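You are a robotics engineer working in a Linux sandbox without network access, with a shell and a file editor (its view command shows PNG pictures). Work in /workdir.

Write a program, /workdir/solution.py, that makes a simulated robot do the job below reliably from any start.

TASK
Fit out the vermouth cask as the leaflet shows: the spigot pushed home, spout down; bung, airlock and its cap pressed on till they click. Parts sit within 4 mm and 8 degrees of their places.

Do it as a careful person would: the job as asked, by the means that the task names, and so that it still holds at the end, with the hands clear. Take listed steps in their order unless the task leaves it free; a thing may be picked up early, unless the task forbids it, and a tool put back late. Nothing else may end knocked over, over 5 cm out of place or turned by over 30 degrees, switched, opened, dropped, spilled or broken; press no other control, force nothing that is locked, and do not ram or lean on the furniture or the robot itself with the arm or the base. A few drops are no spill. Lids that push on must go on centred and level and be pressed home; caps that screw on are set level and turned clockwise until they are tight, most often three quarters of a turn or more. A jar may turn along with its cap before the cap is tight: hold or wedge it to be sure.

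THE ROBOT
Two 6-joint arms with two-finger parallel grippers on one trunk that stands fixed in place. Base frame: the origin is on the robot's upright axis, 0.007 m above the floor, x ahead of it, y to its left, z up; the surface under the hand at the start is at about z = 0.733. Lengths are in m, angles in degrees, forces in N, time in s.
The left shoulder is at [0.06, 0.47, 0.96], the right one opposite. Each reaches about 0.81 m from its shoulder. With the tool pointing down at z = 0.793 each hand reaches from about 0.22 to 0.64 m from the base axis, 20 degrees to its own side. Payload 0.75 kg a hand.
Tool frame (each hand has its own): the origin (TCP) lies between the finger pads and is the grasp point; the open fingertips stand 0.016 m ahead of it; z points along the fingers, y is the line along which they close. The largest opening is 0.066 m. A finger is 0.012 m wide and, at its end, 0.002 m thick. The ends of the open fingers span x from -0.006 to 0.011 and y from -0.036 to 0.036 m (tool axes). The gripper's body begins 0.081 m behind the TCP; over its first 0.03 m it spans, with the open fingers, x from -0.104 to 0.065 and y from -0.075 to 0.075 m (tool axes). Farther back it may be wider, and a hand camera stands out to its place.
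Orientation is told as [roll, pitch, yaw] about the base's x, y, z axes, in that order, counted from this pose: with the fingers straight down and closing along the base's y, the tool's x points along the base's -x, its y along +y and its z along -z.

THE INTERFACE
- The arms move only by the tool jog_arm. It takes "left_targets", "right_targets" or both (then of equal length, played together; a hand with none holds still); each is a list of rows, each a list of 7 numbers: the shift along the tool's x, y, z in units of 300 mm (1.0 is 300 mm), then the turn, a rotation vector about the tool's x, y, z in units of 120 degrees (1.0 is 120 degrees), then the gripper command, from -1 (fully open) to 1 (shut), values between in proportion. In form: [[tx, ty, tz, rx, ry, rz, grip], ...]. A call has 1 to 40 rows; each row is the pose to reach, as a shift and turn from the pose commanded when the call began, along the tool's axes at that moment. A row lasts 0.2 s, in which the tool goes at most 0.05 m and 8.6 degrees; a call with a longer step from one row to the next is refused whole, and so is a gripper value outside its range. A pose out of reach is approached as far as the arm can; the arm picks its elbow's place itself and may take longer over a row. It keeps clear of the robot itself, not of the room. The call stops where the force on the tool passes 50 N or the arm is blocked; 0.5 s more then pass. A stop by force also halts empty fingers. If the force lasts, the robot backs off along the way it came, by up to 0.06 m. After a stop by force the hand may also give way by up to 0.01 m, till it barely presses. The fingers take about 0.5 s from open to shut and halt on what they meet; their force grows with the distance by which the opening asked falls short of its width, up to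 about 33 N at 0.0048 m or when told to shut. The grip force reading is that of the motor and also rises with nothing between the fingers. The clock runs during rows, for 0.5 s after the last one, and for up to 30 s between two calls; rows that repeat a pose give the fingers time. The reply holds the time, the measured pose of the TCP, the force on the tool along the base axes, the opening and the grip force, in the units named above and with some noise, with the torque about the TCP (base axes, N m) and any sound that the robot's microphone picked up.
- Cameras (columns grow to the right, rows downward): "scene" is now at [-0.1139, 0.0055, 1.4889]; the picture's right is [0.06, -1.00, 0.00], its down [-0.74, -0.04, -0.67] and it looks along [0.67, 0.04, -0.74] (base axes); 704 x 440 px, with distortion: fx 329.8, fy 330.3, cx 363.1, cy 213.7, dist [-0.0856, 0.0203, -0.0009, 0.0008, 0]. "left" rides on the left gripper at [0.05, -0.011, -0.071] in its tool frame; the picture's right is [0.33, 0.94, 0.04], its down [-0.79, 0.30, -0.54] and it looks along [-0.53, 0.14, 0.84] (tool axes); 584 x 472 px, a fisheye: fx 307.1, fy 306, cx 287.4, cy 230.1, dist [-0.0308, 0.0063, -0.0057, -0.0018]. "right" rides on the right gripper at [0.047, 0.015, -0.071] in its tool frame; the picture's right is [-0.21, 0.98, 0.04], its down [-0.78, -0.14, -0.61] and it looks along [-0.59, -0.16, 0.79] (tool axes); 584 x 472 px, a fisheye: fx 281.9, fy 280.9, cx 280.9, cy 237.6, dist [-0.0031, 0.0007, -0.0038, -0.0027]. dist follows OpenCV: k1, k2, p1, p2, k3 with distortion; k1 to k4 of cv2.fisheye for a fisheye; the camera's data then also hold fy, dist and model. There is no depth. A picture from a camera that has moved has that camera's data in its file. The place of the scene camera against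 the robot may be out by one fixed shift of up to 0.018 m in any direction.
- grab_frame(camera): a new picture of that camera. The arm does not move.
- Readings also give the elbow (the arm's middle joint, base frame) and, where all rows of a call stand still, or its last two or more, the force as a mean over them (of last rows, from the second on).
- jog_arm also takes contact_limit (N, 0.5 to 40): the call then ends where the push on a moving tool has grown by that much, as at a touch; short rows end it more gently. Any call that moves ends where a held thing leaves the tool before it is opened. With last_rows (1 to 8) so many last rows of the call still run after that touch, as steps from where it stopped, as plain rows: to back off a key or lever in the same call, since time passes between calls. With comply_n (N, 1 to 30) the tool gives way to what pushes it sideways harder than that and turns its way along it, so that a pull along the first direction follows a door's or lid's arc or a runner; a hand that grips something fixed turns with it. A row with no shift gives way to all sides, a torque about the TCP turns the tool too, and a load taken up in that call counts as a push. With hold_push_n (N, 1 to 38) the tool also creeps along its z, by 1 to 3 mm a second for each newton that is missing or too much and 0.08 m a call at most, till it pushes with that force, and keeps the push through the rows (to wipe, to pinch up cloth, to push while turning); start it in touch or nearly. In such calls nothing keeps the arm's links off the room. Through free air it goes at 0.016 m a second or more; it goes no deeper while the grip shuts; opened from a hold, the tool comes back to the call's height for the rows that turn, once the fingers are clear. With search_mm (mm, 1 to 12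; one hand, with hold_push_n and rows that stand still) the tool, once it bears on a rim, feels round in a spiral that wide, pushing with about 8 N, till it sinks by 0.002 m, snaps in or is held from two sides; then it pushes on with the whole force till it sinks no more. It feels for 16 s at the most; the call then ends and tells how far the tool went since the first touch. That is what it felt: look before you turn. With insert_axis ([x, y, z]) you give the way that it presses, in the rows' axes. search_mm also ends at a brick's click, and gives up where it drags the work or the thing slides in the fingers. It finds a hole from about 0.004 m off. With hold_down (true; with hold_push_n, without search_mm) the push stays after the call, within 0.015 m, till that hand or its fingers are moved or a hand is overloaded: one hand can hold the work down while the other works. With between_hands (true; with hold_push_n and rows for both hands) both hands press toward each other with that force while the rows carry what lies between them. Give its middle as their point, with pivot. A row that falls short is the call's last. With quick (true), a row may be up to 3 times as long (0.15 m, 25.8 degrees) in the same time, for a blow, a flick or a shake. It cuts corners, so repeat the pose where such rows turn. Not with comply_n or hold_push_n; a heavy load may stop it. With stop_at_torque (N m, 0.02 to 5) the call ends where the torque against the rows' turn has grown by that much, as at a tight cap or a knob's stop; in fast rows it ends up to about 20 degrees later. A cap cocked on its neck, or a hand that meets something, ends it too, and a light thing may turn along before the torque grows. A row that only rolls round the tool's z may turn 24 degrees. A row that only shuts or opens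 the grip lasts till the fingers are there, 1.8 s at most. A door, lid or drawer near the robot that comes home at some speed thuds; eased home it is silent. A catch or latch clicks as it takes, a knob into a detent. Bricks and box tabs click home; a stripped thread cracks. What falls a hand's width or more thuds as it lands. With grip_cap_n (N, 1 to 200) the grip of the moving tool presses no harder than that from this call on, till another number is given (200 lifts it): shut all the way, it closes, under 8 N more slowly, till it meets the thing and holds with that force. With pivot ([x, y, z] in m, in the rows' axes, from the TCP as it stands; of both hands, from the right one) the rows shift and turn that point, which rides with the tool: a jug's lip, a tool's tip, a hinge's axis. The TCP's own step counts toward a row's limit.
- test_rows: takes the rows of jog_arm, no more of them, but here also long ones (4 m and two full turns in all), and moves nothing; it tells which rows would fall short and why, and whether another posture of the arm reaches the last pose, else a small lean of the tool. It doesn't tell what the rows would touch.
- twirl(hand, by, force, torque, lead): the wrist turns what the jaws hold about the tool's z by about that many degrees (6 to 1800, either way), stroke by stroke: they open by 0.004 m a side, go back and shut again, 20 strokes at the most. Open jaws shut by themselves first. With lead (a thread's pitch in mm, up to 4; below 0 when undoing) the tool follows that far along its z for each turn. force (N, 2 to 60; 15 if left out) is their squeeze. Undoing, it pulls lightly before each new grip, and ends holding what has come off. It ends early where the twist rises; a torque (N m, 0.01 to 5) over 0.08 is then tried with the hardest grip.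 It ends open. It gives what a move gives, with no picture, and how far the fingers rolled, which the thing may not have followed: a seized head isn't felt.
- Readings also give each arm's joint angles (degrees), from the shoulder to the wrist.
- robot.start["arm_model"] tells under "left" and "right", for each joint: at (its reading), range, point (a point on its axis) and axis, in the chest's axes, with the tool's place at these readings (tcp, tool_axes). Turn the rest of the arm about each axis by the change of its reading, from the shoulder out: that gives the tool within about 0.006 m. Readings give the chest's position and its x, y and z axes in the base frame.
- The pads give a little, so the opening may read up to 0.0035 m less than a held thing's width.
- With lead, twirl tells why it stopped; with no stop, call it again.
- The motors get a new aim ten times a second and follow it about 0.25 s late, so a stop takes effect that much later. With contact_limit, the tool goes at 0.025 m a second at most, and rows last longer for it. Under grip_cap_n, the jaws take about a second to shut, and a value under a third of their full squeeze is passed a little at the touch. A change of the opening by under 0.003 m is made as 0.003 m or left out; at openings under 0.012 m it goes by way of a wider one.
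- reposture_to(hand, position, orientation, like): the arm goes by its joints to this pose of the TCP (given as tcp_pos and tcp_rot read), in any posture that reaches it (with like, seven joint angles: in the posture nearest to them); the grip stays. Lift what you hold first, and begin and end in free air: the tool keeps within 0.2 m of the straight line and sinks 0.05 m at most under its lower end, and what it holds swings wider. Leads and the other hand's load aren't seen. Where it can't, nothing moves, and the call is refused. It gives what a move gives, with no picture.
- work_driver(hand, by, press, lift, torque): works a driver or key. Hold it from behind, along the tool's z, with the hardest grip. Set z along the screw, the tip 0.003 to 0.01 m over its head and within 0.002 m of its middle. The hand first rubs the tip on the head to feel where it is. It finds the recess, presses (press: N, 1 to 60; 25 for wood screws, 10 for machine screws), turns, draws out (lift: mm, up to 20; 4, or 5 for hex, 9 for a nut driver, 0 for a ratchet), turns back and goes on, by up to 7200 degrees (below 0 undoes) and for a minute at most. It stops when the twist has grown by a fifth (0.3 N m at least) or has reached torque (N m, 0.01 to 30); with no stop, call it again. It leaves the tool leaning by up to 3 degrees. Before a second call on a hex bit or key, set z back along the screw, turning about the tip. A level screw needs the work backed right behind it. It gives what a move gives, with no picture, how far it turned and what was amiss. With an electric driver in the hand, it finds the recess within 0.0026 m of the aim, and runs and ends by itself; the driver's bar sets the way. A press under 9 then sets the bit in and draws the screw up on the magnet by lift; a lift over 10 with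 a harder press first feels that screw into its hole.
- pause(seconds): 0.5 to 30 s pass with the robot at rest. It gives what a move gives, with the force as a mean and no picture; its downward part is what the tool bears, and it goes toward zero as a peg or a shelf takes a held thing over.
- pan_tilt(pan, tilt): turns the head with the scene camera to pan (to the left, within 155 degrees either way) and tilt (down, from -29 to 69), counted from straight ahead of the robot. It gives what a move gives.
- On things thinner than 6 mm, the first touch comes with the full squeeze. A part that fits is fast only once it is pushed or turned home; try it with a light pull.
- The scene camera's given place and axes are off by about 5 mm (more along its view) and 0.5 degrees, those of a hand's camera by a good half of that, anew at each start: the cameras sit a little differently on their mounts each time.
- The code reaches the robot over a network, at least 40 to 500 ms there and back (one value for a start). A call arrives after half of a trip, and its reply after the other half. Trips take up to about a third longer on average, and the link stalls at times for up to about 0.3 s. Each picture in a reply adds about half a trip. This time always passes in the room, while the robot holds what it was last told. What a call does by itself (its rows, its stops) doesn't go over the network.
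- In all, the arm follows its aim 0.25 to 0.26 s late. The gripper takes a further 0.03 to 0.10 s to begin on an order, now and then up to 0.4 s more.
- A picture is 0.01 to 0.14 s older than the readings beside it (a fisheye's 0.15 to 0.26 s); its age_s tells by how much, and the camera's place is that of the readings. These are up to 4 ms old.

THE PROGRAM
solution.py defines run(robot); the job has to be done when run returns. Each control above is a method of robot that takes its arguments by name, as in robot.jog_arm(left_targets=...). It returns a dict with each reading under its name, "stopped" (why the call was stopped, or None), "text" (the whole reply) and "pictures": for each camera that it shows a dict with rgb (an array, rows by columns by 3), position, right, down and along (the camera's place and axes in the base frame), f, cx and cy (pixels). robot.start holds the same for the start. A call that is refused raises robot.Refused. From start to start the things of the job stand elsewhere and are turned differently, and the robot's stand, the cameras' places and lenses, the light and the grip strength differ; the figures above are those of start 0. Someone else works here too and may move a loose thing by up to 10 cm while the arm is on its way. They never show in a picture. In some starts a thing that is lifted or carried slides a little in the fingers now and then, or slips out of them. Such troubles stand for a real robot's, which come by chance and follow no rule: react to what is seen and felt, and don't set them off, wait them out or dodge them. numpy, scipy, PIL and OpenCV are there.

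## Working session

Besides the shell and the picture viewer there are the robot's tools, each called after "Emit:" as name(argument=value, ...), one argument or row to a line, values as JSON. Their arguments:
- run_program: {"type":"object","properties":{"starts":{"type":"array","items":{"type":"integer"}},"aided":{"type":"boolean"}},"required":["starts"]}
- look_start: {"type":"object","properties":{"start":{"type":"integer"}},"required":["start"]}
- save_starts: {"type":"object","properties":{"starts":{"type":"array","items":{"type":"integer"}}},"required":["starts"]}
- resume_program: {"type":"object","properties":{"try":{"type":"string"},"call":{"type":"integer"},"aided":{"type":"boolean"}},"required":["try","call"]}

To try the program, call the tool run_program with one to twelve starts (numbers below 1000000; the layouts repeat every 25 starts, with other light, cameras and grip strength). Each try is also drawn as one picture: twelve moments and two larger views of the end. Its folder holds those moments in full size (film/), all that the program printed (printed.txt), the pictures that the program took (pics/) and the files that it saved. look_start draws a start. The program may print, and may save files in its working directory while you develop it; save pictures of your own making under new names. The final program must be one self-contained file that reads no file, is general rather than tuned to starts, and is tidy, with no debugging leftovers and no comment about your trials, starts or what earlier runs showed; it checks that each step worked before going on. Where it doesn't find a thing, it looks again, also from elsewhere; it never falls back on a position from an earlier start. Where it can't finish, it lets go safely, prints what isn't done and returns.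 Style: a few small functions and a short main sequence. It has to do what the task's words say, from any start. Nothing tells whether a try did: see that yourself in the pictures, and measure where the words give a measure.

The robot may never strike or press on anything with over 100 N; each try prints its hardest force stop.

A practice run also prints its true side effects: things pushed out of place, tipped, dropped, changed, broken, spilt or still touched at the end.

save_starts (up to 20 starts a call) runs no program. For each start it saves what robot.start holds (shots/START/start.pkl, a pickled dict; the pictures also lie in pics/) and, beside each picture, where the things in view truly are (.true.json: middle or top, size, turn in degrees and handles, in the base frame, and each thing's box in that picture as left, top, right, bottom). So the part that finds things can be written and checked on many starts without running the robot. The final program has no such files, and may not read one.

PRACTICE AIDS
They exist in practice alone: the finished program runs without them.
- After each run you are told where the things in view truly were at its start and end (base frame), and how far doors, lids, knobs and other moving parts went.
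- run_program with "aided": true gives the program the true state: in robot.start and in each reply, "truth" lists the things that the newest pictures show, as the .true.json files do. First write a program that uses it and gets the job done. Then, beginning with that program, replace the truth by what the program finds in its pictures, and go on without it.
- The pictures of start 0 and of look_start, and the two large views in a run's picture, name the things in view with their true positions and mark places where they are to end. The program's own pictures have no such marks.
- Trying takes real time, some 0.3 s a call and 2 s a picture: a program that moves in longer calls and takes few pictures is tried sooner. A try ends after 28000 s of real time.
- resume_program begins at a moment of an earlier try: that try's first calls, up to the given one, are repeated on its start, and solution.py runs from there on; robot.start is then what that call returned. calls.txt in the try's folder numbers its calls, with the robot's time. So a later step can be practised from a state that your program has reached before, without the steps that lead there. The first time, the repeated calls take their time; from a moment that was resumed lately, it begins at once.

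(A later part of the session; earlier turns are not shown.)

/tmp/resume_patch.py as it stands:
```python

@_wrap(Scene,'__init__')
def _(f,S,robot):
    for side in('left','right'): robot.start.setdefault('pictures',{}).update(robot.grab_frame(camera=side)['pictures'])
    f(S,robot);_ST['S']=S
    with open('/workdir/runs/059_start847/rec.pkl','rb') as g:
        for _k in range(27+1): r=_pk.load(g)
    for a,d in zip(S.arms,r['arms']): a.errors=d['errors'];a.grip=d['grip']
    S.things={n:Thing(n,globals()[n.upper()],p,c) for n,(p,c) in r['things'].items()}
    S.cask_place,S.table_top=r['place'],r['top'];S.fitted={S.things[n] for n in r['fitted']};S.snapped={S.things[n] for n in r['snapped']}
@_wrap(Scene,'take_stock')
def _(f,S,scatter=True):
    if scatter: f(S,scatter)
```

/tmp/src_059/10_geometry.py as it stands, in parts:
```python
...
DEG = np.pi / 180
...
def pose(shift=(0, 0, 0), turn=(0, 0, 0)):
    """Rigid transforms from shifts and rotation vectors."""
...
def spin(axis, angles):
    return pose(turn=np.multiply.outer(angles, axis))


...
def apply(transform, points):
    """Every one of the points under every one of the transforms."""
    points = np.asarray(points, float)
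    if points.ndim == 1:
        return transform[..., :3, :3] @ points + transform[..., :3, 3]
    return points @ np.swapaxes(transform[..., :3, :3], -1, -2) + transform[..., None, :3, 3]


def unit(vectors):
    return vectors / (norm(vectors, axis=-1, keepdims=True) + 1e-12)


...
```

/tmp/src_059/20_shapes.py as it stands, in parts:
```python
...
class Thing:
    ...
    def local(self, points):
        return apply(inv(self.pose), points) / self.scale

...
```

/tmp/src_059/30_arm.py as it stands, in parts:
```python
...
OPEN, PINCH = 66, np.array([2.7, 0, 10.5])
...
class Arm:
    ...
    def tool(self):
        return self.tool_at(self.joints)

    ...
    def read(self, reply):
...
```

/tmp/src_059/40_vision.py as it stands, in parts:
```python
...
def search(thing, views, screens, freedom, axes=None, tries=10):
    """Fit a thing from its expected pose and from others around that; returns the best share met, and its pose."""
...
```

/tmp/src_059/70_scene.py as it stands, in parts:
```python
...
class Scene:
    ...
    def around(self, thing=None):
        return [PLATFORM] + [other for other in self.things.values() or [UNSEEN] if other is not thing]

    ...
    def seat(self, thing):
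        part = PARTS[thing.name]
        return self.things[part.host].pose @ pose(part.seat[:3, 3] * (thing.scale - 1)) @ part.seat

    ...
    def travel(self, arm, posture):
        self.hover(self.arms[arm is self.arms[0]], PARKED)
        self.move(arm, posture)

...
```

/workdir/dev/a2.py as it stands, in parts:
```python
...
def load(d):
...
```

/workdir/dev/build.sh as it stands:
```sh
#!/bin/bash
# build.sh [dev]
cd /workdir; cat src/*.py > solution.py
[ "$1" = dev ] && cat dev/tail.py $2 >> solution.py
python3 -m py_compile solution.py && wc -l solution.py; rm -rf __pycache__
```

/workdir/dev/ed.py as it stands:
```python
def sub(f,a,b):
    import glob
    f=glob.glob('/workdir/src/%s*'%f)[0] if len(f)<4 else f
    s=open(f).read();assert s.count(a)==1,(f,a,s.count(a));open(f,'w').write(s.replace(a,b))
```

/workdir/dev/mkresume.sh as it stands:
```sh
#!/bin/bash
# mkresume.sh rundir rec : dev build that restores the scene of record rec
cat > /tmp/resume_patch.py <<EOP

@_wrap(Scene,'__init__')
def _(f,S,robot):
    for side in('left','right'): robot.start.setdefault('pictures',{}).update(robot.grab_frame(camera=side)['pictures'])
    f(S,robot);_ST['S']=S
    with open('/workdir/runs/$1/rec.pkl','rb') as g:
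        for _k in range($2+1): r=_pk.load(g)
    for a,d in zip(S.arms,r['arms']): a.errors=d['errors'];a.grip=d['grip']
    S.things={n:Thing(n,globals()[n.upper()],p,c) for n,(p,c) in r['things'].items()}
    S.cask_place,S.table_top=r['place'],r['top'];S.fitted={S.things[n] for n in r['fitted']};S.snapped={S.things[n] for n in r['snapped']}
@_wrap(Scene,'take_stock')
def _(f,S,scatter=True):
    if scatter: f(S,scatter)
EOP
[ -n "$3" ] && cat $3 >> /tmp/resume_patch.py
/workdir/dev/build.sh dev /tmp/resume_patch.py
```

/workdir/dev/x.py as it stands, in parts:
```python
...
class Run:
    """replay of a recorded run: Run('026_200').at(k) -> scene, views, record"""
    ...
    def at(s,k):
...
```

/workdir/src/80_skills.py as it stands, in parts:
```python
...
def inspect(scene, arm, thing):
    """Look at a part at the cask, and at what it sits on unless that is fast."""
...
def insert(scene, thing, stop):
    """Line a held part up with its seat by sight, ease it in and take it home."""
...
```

View /tmp/a.png

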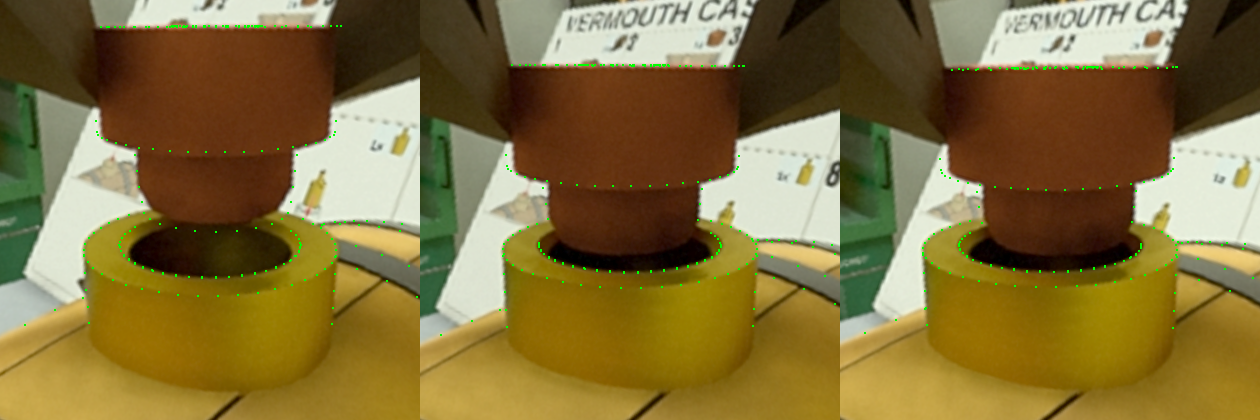

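```bash
cd /workdir; cat src/40_vision.py; grep -n "def search_held" -A22 src/50_finding.py; sed -n 56,66p runs/059_start847/log.txt | cut -c1-160
```

```text
# ------------------------------------------------------------------------------ vision

class View:
    """A picture from a hand camera."""

    def __init__(self, arm, picture):
        self.arm, self.picture, self.stated = arm, picture, camera_pose(picture)
        self.reading, self.width = arm.reading, arm.width
        self.locate()

    def camera_for(self, errors):
        """Where the camera was, given errors of the arm's base, its joints and the camera's mount."""
        base, joints, mount = np.moveaxis(errors, -2, 0)
        tool = chain(pose(self.arm.shoulder) @ nudge(base), self.reading + joints)[-1]
        return tool @ inv(self.arm.stated_at(self.reading)) @ self.stated @ nudge(mount)

    def locate(self):
        """Work out from the arm's calibration where the camera and the fingers were."""
        self.camera = self.camera_for(self.arm.errors)
        self.eye, self.tool = self.camera[:3, 3], self.camera @ inv(self.arm.mount)
        self.screens = [Thing('finger', shape, self.tool @ pose(side * self.width / 2 * Y))
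                        for side, shape in FINGERS.items()]

    def bend(self, angles):
        return np.polyval([*self.picture['dist'][::-1], 1], np.minimum(angles ** 2, 1.7))

    def project(self, points):
        x, y, z = np.moveaxis(apply(inv(self.camera), points), -1, 0)
        off_axis, lens = np.hypot(x, y) + 1e-9, self.picture
        angles = np.arctan2(off_axis, z)
        stretch = angles * self.bend(angles) / off_axis
        return np.stack([lens['cx'] + lens['f'] * stretch * x, lens['cy'] + lens['fy'] * stretch * y], -1)

    def rays(self, pixels):
        """Directions, in the camera's axes, in which pixels look."""
        lens = self.picture
        flat = (pixels - [lens['cx'], lens['cy']]) / [lens['f'], lens['fy']]
        angles = bent = norm(flat, axis=1, keepdims=True)
        for _ in range(10):
            angles = bent / self.bend(angles)
        return np.c_[np.sin(angles) * unit(flat), np.cos(angles)]

    def sees(self, points, screens=(), margin=1.5):
        """Which points are in the picture, and behind neither the fingers nor the screens."""
        half = np.array(self.picture['rgb'].shape[1::-1]) / 2
        spread = np.abs(self.project(points) - half)
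        seen = (spread < half - 4).all(1) & (norm(spread, axis=1) < .82 * norm(half))
        for thing in (*self.screens, *screens):
            seen[seen] = ~thing.hides(self.eye, points[seen], margin)
        return seen


def sample(image, pixels):
    """Values of an image at a two-dimensional array of pixels."""
    return cv2.remap(image, pixels.astype(np.float32), None, cv2.INTER_LINEAR, borderMode=cv2.BORDER_REPLICATE)


SCAN = np.arange(-16, 17)
WIDE, ROUGH, FINE = [(4, 8), (3, 6), (2, 6)], [(1.2, 8), (.9, 5)], [(.5, 3), (0, 2)]


def scan_edges(thing, view, screens, axes, grain=0):
    """Contrast across the thing's expected edges, and how these move with its pose and scale."""
    points, along = thing.outline(view.eye)
    seen = view.sees(points, [other for other in screens if other.name not in (thing.name, 'table')])
    if seen.sum() < 8:
        return np.zeros((0, len(SCAN))), np.zeros((0, 7))
    points, along = points[seen], along[seen]
    pixels = view.project(points)
    slope = (view.project(points[:, None] + .1 * np.eye(3)) - pixels[:, None]) * 10
    stride = max(1, grain * view.picture['f'] / norm(points - view.eye, axis=1).mean())
    tangent = stride * unit(np.einsum('ni,nij->nj', along, slope))
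    normal = tangent[:, ::-1] * [1, -1]
    line = pixels[:, None] + SCAN[:, None] * normal[:, None]
    image = cv2.GaussianBlur(view.picture['rgb'], (0, 0), .5 * stride - .4).astype(np.float32)
    strip = np.array([sample(image, line + aside * tangent[:, None]) for aside in (-1.5, 0, 1.5)])
    across = norm(np.gradient(strip.mean(0), axis=1), axis=2)
    aslant = norm(strip[2] - strip[0], axis=2) / 3
    contrast = across ** 3 / (across ** 2 + (2 * aslant) ** 2 + 1e-3) / (3 + .03 * strip.mean((0, 2, 3))[:, None])
    push, lever = np.einsum('nij,nj->ni', slope, normal) / stride ** 2, points - axes[:3, 3]
    return contrast, np.c_[push @ axes[:3, :3], np.cross(lever, push) @ axes[:3, :3], ((points - thing.pose[:3, 3]) * push).sum(1)]


def pick_edges(contrast, expected, window):
    """Place (in pixels) and weight of the likeliest edge on each scan line."""
    before, here, after = contrast[:, :-2], contrast[:, 1:-1], contrast[:, 2:]
    places = SCAN[1:-1] + np.clip((after - before) / (4 * here - 2 * (before + after) + 1e-6), -.5, .5)
    likely = here ** 2 / (1 + here ** 2) * (here >= np.maximum(before, after))
    likely = likely / (1 + ((places.T - expected).T / window) ** 2) ** 2
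    best = np.arange(len(here)), (likely * here ** .25).argmax(1)
    return places[best], likely[best]


def fit(thing, views, screens, freedom, axes=None, passes=ROUGH + FINE):
    """Move a thing onto the edges in the views; returns the share of its outline that is met.

    freedom is how far it may be off: shifts and turns (degrees) in the given axes, then scale."""
    axes = pose(thing.pose[:3, 3]) if axes is None else axes
    doubt = np.resize([*freedom, 0], 7) * [1, 1, 1, DEG, DEG, DEG, 1] + 1e-7
    total = np.zeros(7)
    for grain, window in passes:
        contrast, slope = map(np.concatenate, zip(*[scan_edges(thing, view, screens, axes, grain) for view in views]))
        step = np.zeros(7)
        for _ in range(4):
            places, weights = pick_edges(contrast, slope @ step, window)
            weighted = slope.T * weights / (3 * window ** 2)
            step = np.linalg.solve(weighted @ slope + np.diag(doubt ** -2), weighted @ places - total / doubt ** 2)
        total += step
        thing.pose = axes @ nudge(step[:6]) @ inv(axes) @ thing.pose
        thing.scale *= 1 + step[6]
    return weights.sum() / (len(weights) + 12)


def search(thing, views, screens, freedom, axes=None, tries=10):
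    """Fit a thing from its expected pose and from others around that; returns the best share met, and its pose."""
    axes = pose(thing.middle) if axes is None else axes
    doubt, options = np.multiply(freedom, [1, 1, 1, DEG, DEG, DEG]) + 1e-7, []
    for index in range(tries):
        option = replace(thing, pose=axes @ nudge(DICE.normal(0, doubt) * (index > 1)) @ inv(axes) @ thing.pose)
        met = fit(option, views, screens, freedom, axes, ROUGH + FINE if index else FINE * 2)
        option.pose = nearest_alike(option.pose, thing)
        surprise = norm(twist(inv(axes) @ option.pose @ inv(thing.pose) @ axes) / (doubt + 1e-3))
        options.append((met - .015 * surprise, met, option.pose))
    return max(options, key=lambda option: option[0])[1:]


def unless_clearly(usual, unusual):
    """The result of the usual search, unless that of the other is clearly better."""
    return usual if usual[0] > .85 * unusual[0] else unusual


168:def search_held(thing, view, screens):
169-    """Search for a thing in the hand, where it mostly stays put but may slide, swivel or roll."""
170-    x, _, z = thing.pose[:3, 2] @ view.tool[:3, :3]
171-    axes, roll = view.tool @ pose(PINCH, np.arctan2(x, z) * Y), 8 if thing.shape.turns == 1 else 1
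172-    return unless_clearly(search(thing, [view], screens, (1, 1.5, 1.2, 1.2, 1.5, roll ** .5), axes, 8),
173-                          search(thing, [view], screens, (4, 1.5, 4, 1.5, 8, roll), axes, 30))
174-
175-
176-def find(thing, colour, chart, views, screens):
177-    """Search for a thing wherever colour and outline speak most for it."""
178-    tilt = 6 * (thing.name in PARTS)
179-    guesses = [guess for stance, hue in product(stances(thing, 1), (colour, 'any'))
180-               for guess in chart.guesses(thing, chart.cells[hue], stance, 5)]
181-
182-    def support(option):
183-        inside = option.place(thing.shape.inside)
184-        return np.all([other.distance(inside, 1) > -2 for other in screens], axis=0).mean() * chart.at(colour, inside).mean() ** .5
185-
186-    def likelihood(option):
187-        met = fit(option, best_views(option, views, screens), screens, (5, 5, 2.5, tilt, tilt, 15), pose(option.middle))
188-        return met * support(option)
189-
190-    best = max((replace(thing, pose=guess) for guess in [*guesses, thing.pose]), key=likelihood)
[156 330s] VISIT#27 bung right cost 2.7 tilt 60 h 23 w 34.5 at [ 508. -272.  747.] q [ 16.  29. 127. -28. -39.  12.]
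[161 342s]   cask [0.58] [ 0.4 -0.5  0.  -0.  -0.1 -0. ]
[161 342s]   watch#28 bung table [0.69, 0.69] [ 1.3 -1.7  0.6  0.   0.   0.4]
[165 348s]   settle 3 [0.9 0.1 0.5 0.1 0.3 0. ] F [-8.8 -2.4  4.8]
[166 349s]   width 30.5
[167 351s] INSERT#29 bung right cost 7.2 tilt 60 h 23 w 34.5 at [529. 105. 936.] q [51. 48. 47. -8. 26.  9.]
[171 359s]   cask [0.69] [ 1.   0.3  0.3  0.1 -0.2 -0.2]
[171 359s]   watch#30 bung hand [0.64, 0.65] [ 0.1  0.3  0.2 -0.1  0.4  0.1] misfit [-1.3 -1.8 23.1 -0.5 -0.3  0.4]
[173 361s]   cask [0.7] [-0.2 -0.4  0.  -0.1  0.1 -0.2]
[173 361s]   watch#31 bung hand [0.65, 0.65] [ 0.1 -0.   0.2  0.   0.  -0. ] misfit [-0.5 -0.2 15.9  0.1  0.   0.2]
[174 363s]   settle 1 [-0.6 -0.   0.   0.  -0.3 -0.3] F [5.4 6.  5.9]
```

```bash
cd /workdir/dev; python - <<'EOF'
import glob,re,collections
C=collections.defaultdict(collections.Counter)
for d in sorted(glob.glob('/workdir/runs/0[45]*_start*/log.txt')):
    txt=open(d).read()
    for m in re.finditer(r'INSERT#\d+ (\w+)(.*?)(?=VISIT|SET_DOWN|survey#|END)',txt,re.S):
        n=(len(re.findall(r'watch#\d+ %s hand'%m.group(1),m.group(2)))-1)//2
        C[m.group(1)]['X' if 'does not go in' in m.group(2) else n]+=1
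        if 'does not go in' in m.group(2): print(d.split('/')[3],m.group(1),n)
for k,v in C.items(): print(k,sorted(v.items(),key=str))
EOF
python - <<'EOF'
import sys; sys.path.insert(0,'/workdir/dev')
from x import *
R=Run('059_847')
for k in (30,31,33,34):
    S,V,r=R.at(k);b=S.things['bung'];c=S.things['cask'];view=V[0]
    x_,_,z=b.pose[:3,2]@view.tool[:3,:3];axes=view.tool@pose(PINCH,np.arctan2(x_,z)*Y)
    for fr,n in(((1,1.5,1.2,1.2,1.5,1),8),((4,1.5,4,1.5,8,1),30)):
        met,p=search(b,[view],S.around(),fr,axes,n);print(k,round(met,3),c.local(p[:3,3])-c.local(b.pose[:3,3]),end=' | ')
    print()
EOF
```

```text
058_start847 bung 7
059_start847 bung 7
cup [(1, 95)]
spigot [(-1, 1), (1, 88), (2, 6), (5, 1)]
handle [(0, 1), (1, 95)]
bung [('X', 2), (1, 93), (2, 2), (3, 1), (6, 1)]
airlock [(-1, 3), (1, 95)]
float [(1, 94)]
cap [(1, 86), (2, 6), (3, 1), (6, 1)]
30 0.645 [-0.3  0.2 -0.2] | 30 0.633 [ 0.1  0.6 -0.2] | 
31 0.646 [ 0.1  0.  -0.2] | 31 0.644 [ 0.2  0.2 -0.2] | 
33 0.62 [-0.2  0.1 -0.1] | 33 0.623 [-0.   0.2 -0.1] | 
34 0.681 [ 0.  -0.  -0.2] | 34 0.679 [ 0.1  0.  -0.2] | 
```

```bash
cd /workdir/dev; cat > /tmp/e3.py <<'EOF'
import sys; sys.path.insert(0,'/workdir/dev')
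from ed import sub
sub('80', '''    """Line a held part up with its seat by sight, ease it in and take it home."""
''', '''    """Line a held part up with its seat by sight, ease it in and take it home.

    Later tries aim beside the seat, farthest along the line of sight, where a picture tells least."""
''')
sub('80', """    mouth, drift = part.depth * thing.scale, 0 * X
    scene.travel(arm, stop.lifted)
    inspect(scene, arm, thing)
    for aside in (0 * X, 0 * X, 0 * X, 0 * X, X, Y, -X, -Y):
        aim = roll @ pose(aside - drift)
""", """    mouth = part.depth * thing.scale
    scene.travel(arm, stop.lifted)
    inspect(scene, arm, thing)
    nearer = unit((inv(scene.seat(thing) @ roll) @ arm.tool @ arm.mount)[:3, 3] * [1, 1, 0])
    for along, across in [(0, 0)] * 3 + [(1.5, 0), (-1.5, 0), (0, 1), (0, -1), (3, 0), (-3, 0)]:
        aim = roll @ pose(along * nearer + across * np.cross(Z, nearer))
""")
sub('80', """        miss = (inv(scene.seat(thing) @ roll) @ thing.pose)[:3, 3] - aside
        drift = np.clip(drift + miss * [.4, .4, 0], -2, 2)
""", "")
EOF
python /tmp/e3.py; ./mkresume.sh 059_start847 27
```

```text
1661 solution.py
```

Emit:
resume_program(
  try="059_start847",
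  call=156,
  aided=true,
)

```text
start 847: the program ran to its end; ended at 943 s after 330 calls; force stops 0; side effects: none; picture: runs/063_start847/film.png
truly, at the start (base frame, m): vermouth cask middle [0.481, 0.104, 0.845], turned -87.0 degrees; wooden spigot middle [0.638, 0.43, 0.757], turned -75.0 degrees; spigot handle middle [0.467, -0.001, 0.766], turned -129.0 degrees; copper drip cup middle [0.439, -0.087, 0.759], turned 122.0 degrees; airlock float middle [0.358, -0.025, 0.772], turned -179.0 degrees; bored bung middle [0.507, -0.27, 0.759], turned -176.0 degrees; airlock body middle [0.358, -0.099, 0.765], turned -100.0 degrees; airlock cap middle [0.384, 0.32, 0.759], turned 96.0 degrees; fittings block middle [0.558, -0.127, 0.757], turned -79.0 degrees
truly, at the end (base frame, m): vermouth cask middle [0.481, 0.104, 0.845], turned -87.0 degrees; wooden spigot middle [0.411, 0.1, 0.817], turned -87.0 degrees; spigot handle middle [0.375, 0.099, 0.84], turned -87.0 degrees; copper drip cup middle [0.376, 0.099, 0.771], turned 75.0 degrees; bored bung middle [0.528, 0.106, 0.947], turned 79.0 degrees; airlock body middle [0.528, 0.106, 0.977], turned -109.0 degrees; airlock cap middle [0.528, 0.106, 1.017], turned 148.0 degrees
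Looking again, because the bung does not go in
All parts are fitted.
bunR > ! _ bunR _ bunL > airR > floL > capL > hanL | fitted 7 | real 646 cpu 80
```

```bash
cd /workdir/dev; python - <<'EOF'
from x import *
import pickle
R=[]
with open('/workdir/runs/063_start847/rec.pkl','rb') as g:
    try:
        while 1:R.append(pickle.load(g))
    except EOFError: pass
for k,r in enumerate(R):
    if r['kind']=='watch':
        T={t['name']:t for t in r['views'][0]['pic']['truth']}
        if r['name']=='bung' and 'vermouth cask' in T and 'bored bung' in T:
            ct,bt=T['vermouth cask'],T['bored bung'];d=apply(spin(Z,-(ct['yaw']+90)*DEG),(np.array(bt['centre'])-ct['centre'])*1e3)
            if 90<d[2]<115: print(k,r['views'][0]['side'],'true',d,'believed',(inv(r['things']['cask'][0])@r['things']['bung'][0])[:3,3])
        if k>len(R)-12 and 'airlock float' in T: print(k,'float',T['airlock float']['centre'])
EOF
```

```text
5 right true [ 50.2   2.4 112. ] believed [  1.2   1.  197.1]
7 right true [ 51.2   3.3 113. ] believed [  1.4   1.6 197.1]
9 right true [ 50.2   3.4 113. ] believed [  0.8   1.8 197.4]
11 right true [ 48.2   2.5 112. ] believed [ -2.2   1.1 197.4]
12 right true [ 51.1   1.3 115. ] believed [  1.1  -0.7 200.6]
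13 right true [ 52.2   3.3 113. ] believed [  1.7   1.9 197.4]
15 right true [ 52.2   2.3 113. ] believed [  1.5   0.4 197.2]
17 right true [ 51.3   5.3 113. ] believed [ -0.    2.9 197.5]
19 right true [ 48.1   0.5 111. ] believed [ -2.2  -1.6 196.1]
20 right true [ 53.3   4.2 115. ] believed [  2.4   2.5 200.2]
21 right true [ 53.3   5.2 113. ] believed [  3.1   3.5 197.7]
37 left true [ 46.   -0.4 103. ] believed [ -0.3  -0.4 189.4]
38 left true [ 47.   -0.5 102. ] believed [  0.3   0.4 187.8]
54 float [0.529, 0.106, 0.997]
56 float [0.529, 0.106, 0.997]
57 float [0.529, 0.106, 0.997]
58 float [0.529, 0.106, 0.997]
59 float [0.529, 0.106, 0.997]
61 float [0.529, 0.106, 0.997]
62 float [0.529, 0.106, 0.997]
```

```bash
cd /workdir/dev; ./build.sh; rm -rf /tmp/src_064; cp -r ../src /tmp/src_064; cd ..; python -m pyflakes solution.py 2>&1 | head; grep -n -i "truth\|open(\|pickle\|start [0-9]\|trial\|earlier\|debug\|TODO" solution.py; grep -n "print(" solution.py; awk 'length>135' solution.py | wc -l; cat src/45_calibration.py; sed -n 1,166p src/50_finding.py
```

```text
1555 solution.py
python3.13: No module named pyflakes
1552:            print('Looking again, because', reason)
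1555:    print('Not fitted: ' + ', '.join(scene.undone()) if scene.undone() else 'All parts are fitted.')
1
# ------------------------------------------------------------------------- calibration

ARM_DOUBT = np.repeat([3, .3 * DEG, .5 * DEG, 3 * DEG, 3, .4 * DEG], 3)


def landmarks(view):
    """Camera rays and descriptors of the picture's distinctive spots."""
    grey = cv2.cvtColor(view.picture['rgb'], cv2.COLOR_RGB2GRAY)
    spots, marks = cv2.SIFT_create(1500, contrastThreshold=.015).detectAndCompute(grey, None)
    rays = view.rays(np.array([spot.pt for spot in spots]) - .25)
    seen = view.sees(apply(view.camera, 300 * rays), margin=2.5)
    return rays[seen], np.sqrt(marks / marks.sum(1, keepdims=True))[seen]


def pair_up(views, spots, tolerance):
    """Indices of the spots that look alike in two views and whose rays about meet."""
    ours, theirs = (rays @ view.camera[:3, :3].T for view, (rays, _) in zip(views, spots))
    baseline = unit(views[1].eye - views[0].eye)
    parallax = np.arccos(theirs @ baseline) - np.arccos(ours @ baseline)[:, None]
    meeting = (np.abs(unit(np.cross(baseline, ours)) @ theirs.T) < tolerance) & (-tolerance < parallax) & (parallax < 1)
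    alike = spots[0][1] @ spots[1][1].T * meeting
    second, best = np.partition(alike, -2, axis=1)[:, -2:].T
    partner = alike.argmax(1)
    good = np.flatnonzero((best >= alike.max(0)[partner]) & (1 - best < np.minimum(.08, .5 * (1 - second))))
    return np.c_[good, partner[good]]


def track(views, tolerance):
    """Sightings of the spots that several views share: view number, spot number and ray."""
    spots = [landmarks(view) for view in views]
    starts = np.cumsum([0] + [len(rays) for rays, _ in spots])
    links = np.concatenate([pair_up((views[a], views[b]), (spots[a], spots[b]), tolerance) + starts[[a, b]]
                            for a, b in combinations(range(len(views)), 2)])
    graph = sparse.coo_matrix((np.ones(len(links)), links.T), shape=(starts[-1],) * 2)
    labels = sparse.csgraph.connected_components(graph, directed=False)[1]
    kept = np.bincount(labels)[labels] > 1
    return (np.repeat(np.arange(len(views)), np.diff(starts))[kept], np.unique(labels[kept], return_inverse=True)[1],
            np.concatenate([rays for rays, _ in spots])[kept])


def blocks(matrices, columns):
    return sparse.bsr_matrix((matrices, columns, np.arange(len(columns) + 1))).tocsr()


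def triangulate(views, sightings, window):
    """For each sighting: the eye, the ray, the way from the eye to the spot, and a weight."""
    seer, spot, rays = sightings
    cameras = np.array([view.camera for view in views])[seer]
    eyes, rays = cameras[:, :3, 3], np.einsum('nij,nj->ni', cameras[:, :3, :3], rays)
    across = np.eye(3) - rays[:, :, None] * rays[:, None]
    weights, ranges = np.ones(len(rays)), np.full(len(rays), 1500.)
    for _ in range(4):
        pull = (across + 1e-6 * np.eye(3)) * ((weights / ranges) ** 2)[:, None, None]
        firmness, moment = np.zeros((spot.max() + 1, 3, 3)), np.zeros((spot.max() + 1, 3, 1))
        np.add.at(firmness, spot, pull)
        np.add.at(moment, spot, pull @ (eyes + rays * ranges[:, None])[..., None])
        ways = np.linalg.solve(firmness, moment)[spot, :, 0] - eyes
        ranges = norm(ways, axis=1)
        misses = norm(unit(ways) - rays, axis=1)
        used, weights = weights, 1 / (1 + (misses / window) ** 2 + (120 / ranges) ** 6)
    return eyes, rays, ways, used


def sighting_equations(views, sightings, slopes, window):
    """Normal equations, in the arms' errors, for making the rays to each spot meet."""
    eyes, rays, ways, weights = triangulate(views, sightings, window)
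    (seer, spot, _), ranges, used = sightings, norm(ways, axis=1), 2 * weights / window
    lean = (np.eye(3) - unit(ways)[:, :, None] * unit(ways)[:, None]) * (used / ranges)[:, None, None]
    by_camera = np.concatenate([-lean, lean @ skew(eyes) + skew(rays) * used[:, None, None]], 2)
    by_error = (by_camera @ slopes[seer]).reshape(3 * len(rays), -1)
    by_error = np.c_[by_error, ((rays - unit(ways)) * used[:, None]).ravel()]
    firmness = np.tile(1e-9 * np.eye(3), (spot.max() + 1, 1, 1))
    np.add.at(firmness, spot, lean @ lean)
    shared = blocks(lean, spot).T @ by_error
    return by_error.T @ by_error - shared.T @ (blocks(inv(firmness), np.arange(len(firmness))) @ shared)


def edge_equations(views, thing, screens, slopes, window):
    """Normal equations, in the arms' errors, for meeting the edges of a thing that stands level."""
    system = np.diag(np.r_[np.array([50, 50, 50, 1e-6, 1e-6, .1, .1]) ** -2, np.zeros(slopes.shape[2] + 1)])
    for view, slope in zip(views, slopes):
        contrast, by_thing = scan_edges(thing, view, screens, np.eye(4))
        places, weights = pick_edges(contrast, 0, window)
        rows = np.c_[by_thing, -by_thing[:, :6] @ slope, places]
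        system += rows.T * weights @ rows / 2
    return system[7:, 7:] - system[7:, :7] @ np.linalg.solve(system[:7, :7], system[:7, 7:])


def calibrate(arms, views, windows, things=()):
    """Find the arms' errors from spots in the room and the edges of known things; returns the spots."""
    sightings, count = track(views, 2 * windows[0]), len(ARM_DOUBT)
    for window in windows:
        slopes = np.zeros((len(views), 6, 2 * count))
        for view, slope in zip(views, slopes):
            varied = view.camera_for(view.arm.errors + 1e-6 * np.eye(count).reshape(count, -1, 6))
            slope[:, arms.index(view.arm) * count + np.arange(count)] = twist(varied @ inv(view.camera)).T * 1e6
        system = sighting_equations(views, sightings, slopes, window)
        system += sum(edge_equations(views, thing, things, slopes, 600 * window) for thing in things)
        errors, trust = np.ravel([arm.errors for arm in arms]), np.tile(ARM_DOUBT, 2) ** -2
        step = np.linalg.solve(system[:-1, :-1] + np.diag(trust), system[:-1, -1] - trust * errors)
        for arm, change in zip(arms, step.reshape(2, -1, 6)):
            arm.errors += change
        for view in views:
            view.locate()
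        for thing in things:
            fit(thing, views, things, (5, 5, 5, 0, 0, 1, .01), passes=FINE[:1])
    eyes, _, ways, weights = triangulate(views, sightings, window)
    return (eyes + ways)[weights > .8]


# ----------------------------------------------------------------------- finding things

CELL, LEVELS, CORNER = 3, 19, np.array([130, -580, 0])
PLAN = CORNER + CELL * np.moveaxis(np.mgrid[:222, :414, :1], 0, -1)[:, :, 0]
COLOURS = {  # red less green, green less blue, and red, as shares of the table's grey: means, then spreads
    'table': ((0, 0, 1), (.015, .02, .12)),
    'shade': ((.02, .03, .7), (.025, .035, .2)),
    'wood': ((.16, .23, 1.25), (.07, .1, .22)),
    'dark': ((.14, .09, .5), (.045, .06, .22)),
    'red': ((.47, .19, 1.05), (.15, .12, .3)),
    'yellow': ((.16, .55, 1.15), (.08, .18, .25)),
    'blue': ((-.26, -.36, .43), (.1, .13, .25)),
    'clear': ((-.09, .01, 1.05), (.035, .045, .18)),
}


def commonest(pixels):
    pixels = DICE.choice(pixels, 500)
    traits = np.log(pixels) @ [[1, 0, .1], [-1, 1, 0], [0, -1, 0]]
    alike = norm(traits[:, None] - traits, axis=2) < .03
    return np.median(pixels[alike[alike.sum(1).argmax()]], axis=0)


def colour_shares(plan):
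    """For each pixel of a picture scaled to the table's grey, the likelihood of each colour, and of any but grey."""
    traits = plan @ np.float32([[1, 0, 1], [-1, 1, 0], [0, -1, 0]])
    odds = np.stack([(1 + (((traits - mean) / spread) ** 2).sum(-1) / 8) ** -5.5 / spread.prod()
                     for mean, spread in np.float32(list(COLOURS.values()))], -1)
    return np.dstack([odds, odds[..., 2:].sum(-1)]) / odds.sum(-1, keepdims=True)


class Chart:
    """How well the views agree on each colour, for the cells of the space just above the table."""

    def __init__(self, views, level, screens):
        self.corner = CORNER + level * Z
        sums = np.zeros((LEVELS, *PLAN.shape[:2], len(COLOURS) + 2), np.float32)
        for view in views:
            coarse = PLAN[1::3, 1::3] + level * Z
            seen = view.sees(coarse.reshape(-1, 3), screens, 2).reshape(coarse.shape[:2]).repeat(3, 0).repeat(3, 1)
            plan = sample(view.picture['rgb'], view.project(PLAN + level * Z)) + np.float32(3)
            core = seen & (np.abs(PLAN - [400, 60, 0]) < [190, 370, 1]).all(-1)
            if core.sum() < 2000:
                continue
            votes = np.log(.06 + colour_shares(plan / commonest(plan[core])))
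            votes = np.dstack([votes, np.ones_like(plan[..., 0])]) * seen[..., None]
            row, column, height = (view.eye - self.corner) / CELL
            for index in range(LEVELS):
                towards_eye = cv2.getRotationMatrix2D((column, row), 0, 1 - index / height)
                sums[index] += cv2.warpAffine(votes, towards_eye, PLAN.shape[1::-1])
        self.cells = {colour: np.exp((sums[..., index] - .8) / (sums[..., -1] + .3)).transpose(1, 2, 0)
                      for index, colour in enumerate([*COLOURS, 'any'])}

    def at(self, colour, points):
        index = np.clip(np.rint((points - self.corner) / CELL).astype(int), 0, np.array(self.cells[colour].shape) - 1)
        return self.cells[colour][tuple(np.moveaxis(index, -1, 0))]

    def find_table(self, cask):
        """The edges of the grey area around the cask; what lies beyond them is faded out."""
        labels = ndimage.label(ndimage.binary_opening(self.cells['table'][..., 0] > .22, iterations=3))[0]
        near = labels[norm((PLAN - cask.middle)[..., :2], axis=-1) < 250]
        edges = ConvexHull(PLAN[np.isin(labels, near[near > 0]), :2]).equations
        for cells in self.cells.values():
            cells *= np.interp(overhang(PLAN, edges), (-20, 40), (1, 0))[..., None]
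        return edges

    def erase(self, thing):
        near = norm((PLAN - thing.middle)[..., :2], axis=-1) < 1.1 * thing.shape.radius + 10
        outside = thing.distance(PLAN[near][:, None] + np.outer(self.corner[2] + CELL * np.arange(LEVELS), Z), 5) > 4
        for cells in self.cells.values():
            cells[near] *= outside

    def guesses(self, thing, cells, stance, count):
        """The poses in which the thing, in this stance, best fills a blob in the cells."""
        inside, reach = apply(stance, thing.shape.inside * thing.scale) / CELL, int(thing.shape.radius * thing.scale / CELL) + 4
        flat = cells @ np.histogram(inside[:, 2], np.arange(LEVELS + 1) - .5, density=True)[0].astype(np.float32)
        turns, fills = spin(Z, np.linspace(0, 2 * np.pi, 2 * reach, endpoint=False)), []
        for turn in turns:
            body = np.histogram2d(*apply(turn, inside).T[:2], np.arange(-reach, reach + 2) - .5)[0]
            ring = ndimage.maximum_filter(body > 0, 7) ^ ndimage.binary_dilation(body)
            fills.append(cv2.filter2D(flat, -1, body / body.sum() - ring / ring.sum()))
        fills, found = np.array(fills), []
        for _ in range(count):
            turn, row, column = np.unravel_index(fills.argmax(), fills.shape)
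            near = norm(PLAN - PLAN[row, column], axis=2) < thing.shape.radius
            for way in (turn, turn - reach):
                place = PLAN[near][fills[way, near].argmax()] + self.corner * Z
                found.append(pose(place) @ turns[way] @ stance)
            fills[:, near] = -1
        return found


def stances(thing, slack=.01):
    """Poses that lay a thing over the origin, on each of the faces on which it can rest."""
    alike, found = thing.shape.alike, []
    corners = (thing.shape.corners - thing.shape.inside.mean(0) * [len(alike) == 1, 0, 1]) * thing.scale
    normals, offsets = np.hsplit(ConvexHull(corners).equations, [3])
    stable = (normals @ (-normals * offsets).T + offsets).max(0) < slack
    for down in normals[stable][np.argsort(-offsets[stable, 0])]:
        if all((apply(alike, -down) @ other[2, :3]).max() < .94 for other in found):
            turn = pose(turn=Rotation.align_vectors([-Z, X], [down, (3, 2, 1)], [1, 1e-6])[0].as_rotvec())
            laid = apply(turn, thing.shape.corners * thing.scale)
            found.append(pose(-laid.min(0) - np.ptp(laid, axis=0) * [.5, .5, 0]) @ turn)
    return found


def best_views(thing, views, screens, count=5):
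    """The views that show most of a thing, largest and least washed out."""
    points = thing.place(thing.shape.inside[:20])

    def merit(view):
        darkness = 255 - sample(view.picture['rgb'], view.project(points[None])).min(2).mean()
        return view.sees(points, screens).mean() * min(darkness, 30) / norm(view.eye - thing.middle)

    return sorted(views, key=merit)[-count:]


def best_fit(options, views, screens, freedom):
    """Of some rough guesses at a large thing, the one that can be fitted best."""
    scores = [fit(option, views, screens, freedom, passes=WIDE + ROUGH + FINE) for option in options]
    if max(scores) < .45:
        raise Setback(f'the {options[0].name} was not found')
    return options[np.argmax(scores)]


def find_leaflet(spots, views, cask):
    """The leaflet is the leaning plane that holds most of the landmarks."""
    level = cask.pose[2, 3]
    spots = spots[(np.abs(spots - [650, 100, level + 150]) < [400, 700, 140]).all(1) & (cask.distance(spots) > 10)]
    turns = pose(level * Z) @ spin(Z, np.arange(-180, 0) * DEG)
    across, back, up = np.moveaxis(apply(inv(turns), spots), -1, 0)
    feet = back - up * np.tan(30 * DEG)
    counts = np.array([np.histogram(row, np.arange(0, 1200, 8))[0] for row in feet])
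    turn, foot = np.unravel_index(counts.argmax(), counts.shape)
    middle = np.percentile(across[turn, feet[turn] // 8 == foot], [10, 90]).mean()
    options = [Thing('leaflet', LEAFLET, turns[turn] @ pose((middle + aside, 8 * foot + 6, 0))) for aside in range(-90, 91, 30)]
    return best_fit(options, views, [cask], (50, 50, 0, 0, 0, 2, .1))


def find_cask(views):
    """The cask is found by the brown patch of its board on the table, and then by its outline."""
    board, chart = Thing('board', Shape(BOARD), np.eye(4)), Chart(views, 740, [PLATFORM])
    brown = chart.cells['dark'] + chart.cells['red'] > chart.cells['table'] + chart.cells['shade'] + .05
    grey = np.cumsum(chart.cells['table'][..., 1:2] > .3, axis=1)
    guesses = chart.guesses(board, brown & (0 < grey) & (grey < grey[:, -1:]), pose(-board.middle * X), 3)
    options = [Thing('cask', CASK, guess @ pose(ahead * X)) for guess, ahead in product(guesses, range(-60, 61, 30))]
    return best_fit(options, views, [PLATFORM], (20, 20, 10, 0, 0, 10, .06))


def search_lying(thing, views, screens, level, freedom):
    """Search for a thing on the table, where it mostly lies flat but may lean on something."""
    leaning = search(thing, views, screens, freedom)
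    flat = replace(thing, pose=leaning[1])
    ups = np.concatenate([apply(flat.shape.alike, stance[2, :3]) for stance in stances(flat)]) @ flat.pose[:3, :3].T
    flat.pose = pose(flat.middle, np.cross(ups[ups[:, 2].argmax()], Z)) @ pose(-flat.middle) @ flat.pose
    flat.pose[2, 3] += level - flat.place(flat.shape.corners)[:, 2].min()
    return unless_clearly(search(flat, views, screens, (3, 3, 1, 0, 0, 3), tries=6), leaning)


def best_stance(thing, views, screens, level):
    """The pose in which a thing was found, unless it fits there better when it lies in some other way."""
    spots = pose(thing.middle * [1, 1, 0] + level * Z) @ spin(Z, AROUND[::2])
    options = [copy(thing)] + [replace(thing, pose=spot @ stance) for spot, stance in product(spots, stances(thing))]
    scores = [fit(option, views, screens, (4, 4, 1, 1, 1, 15), pose(option.middle)) for option in options]
    return options[np.argmax(scores)].pose if max(scores) > max(.45, scores[0] + .05) else thing.pose
```

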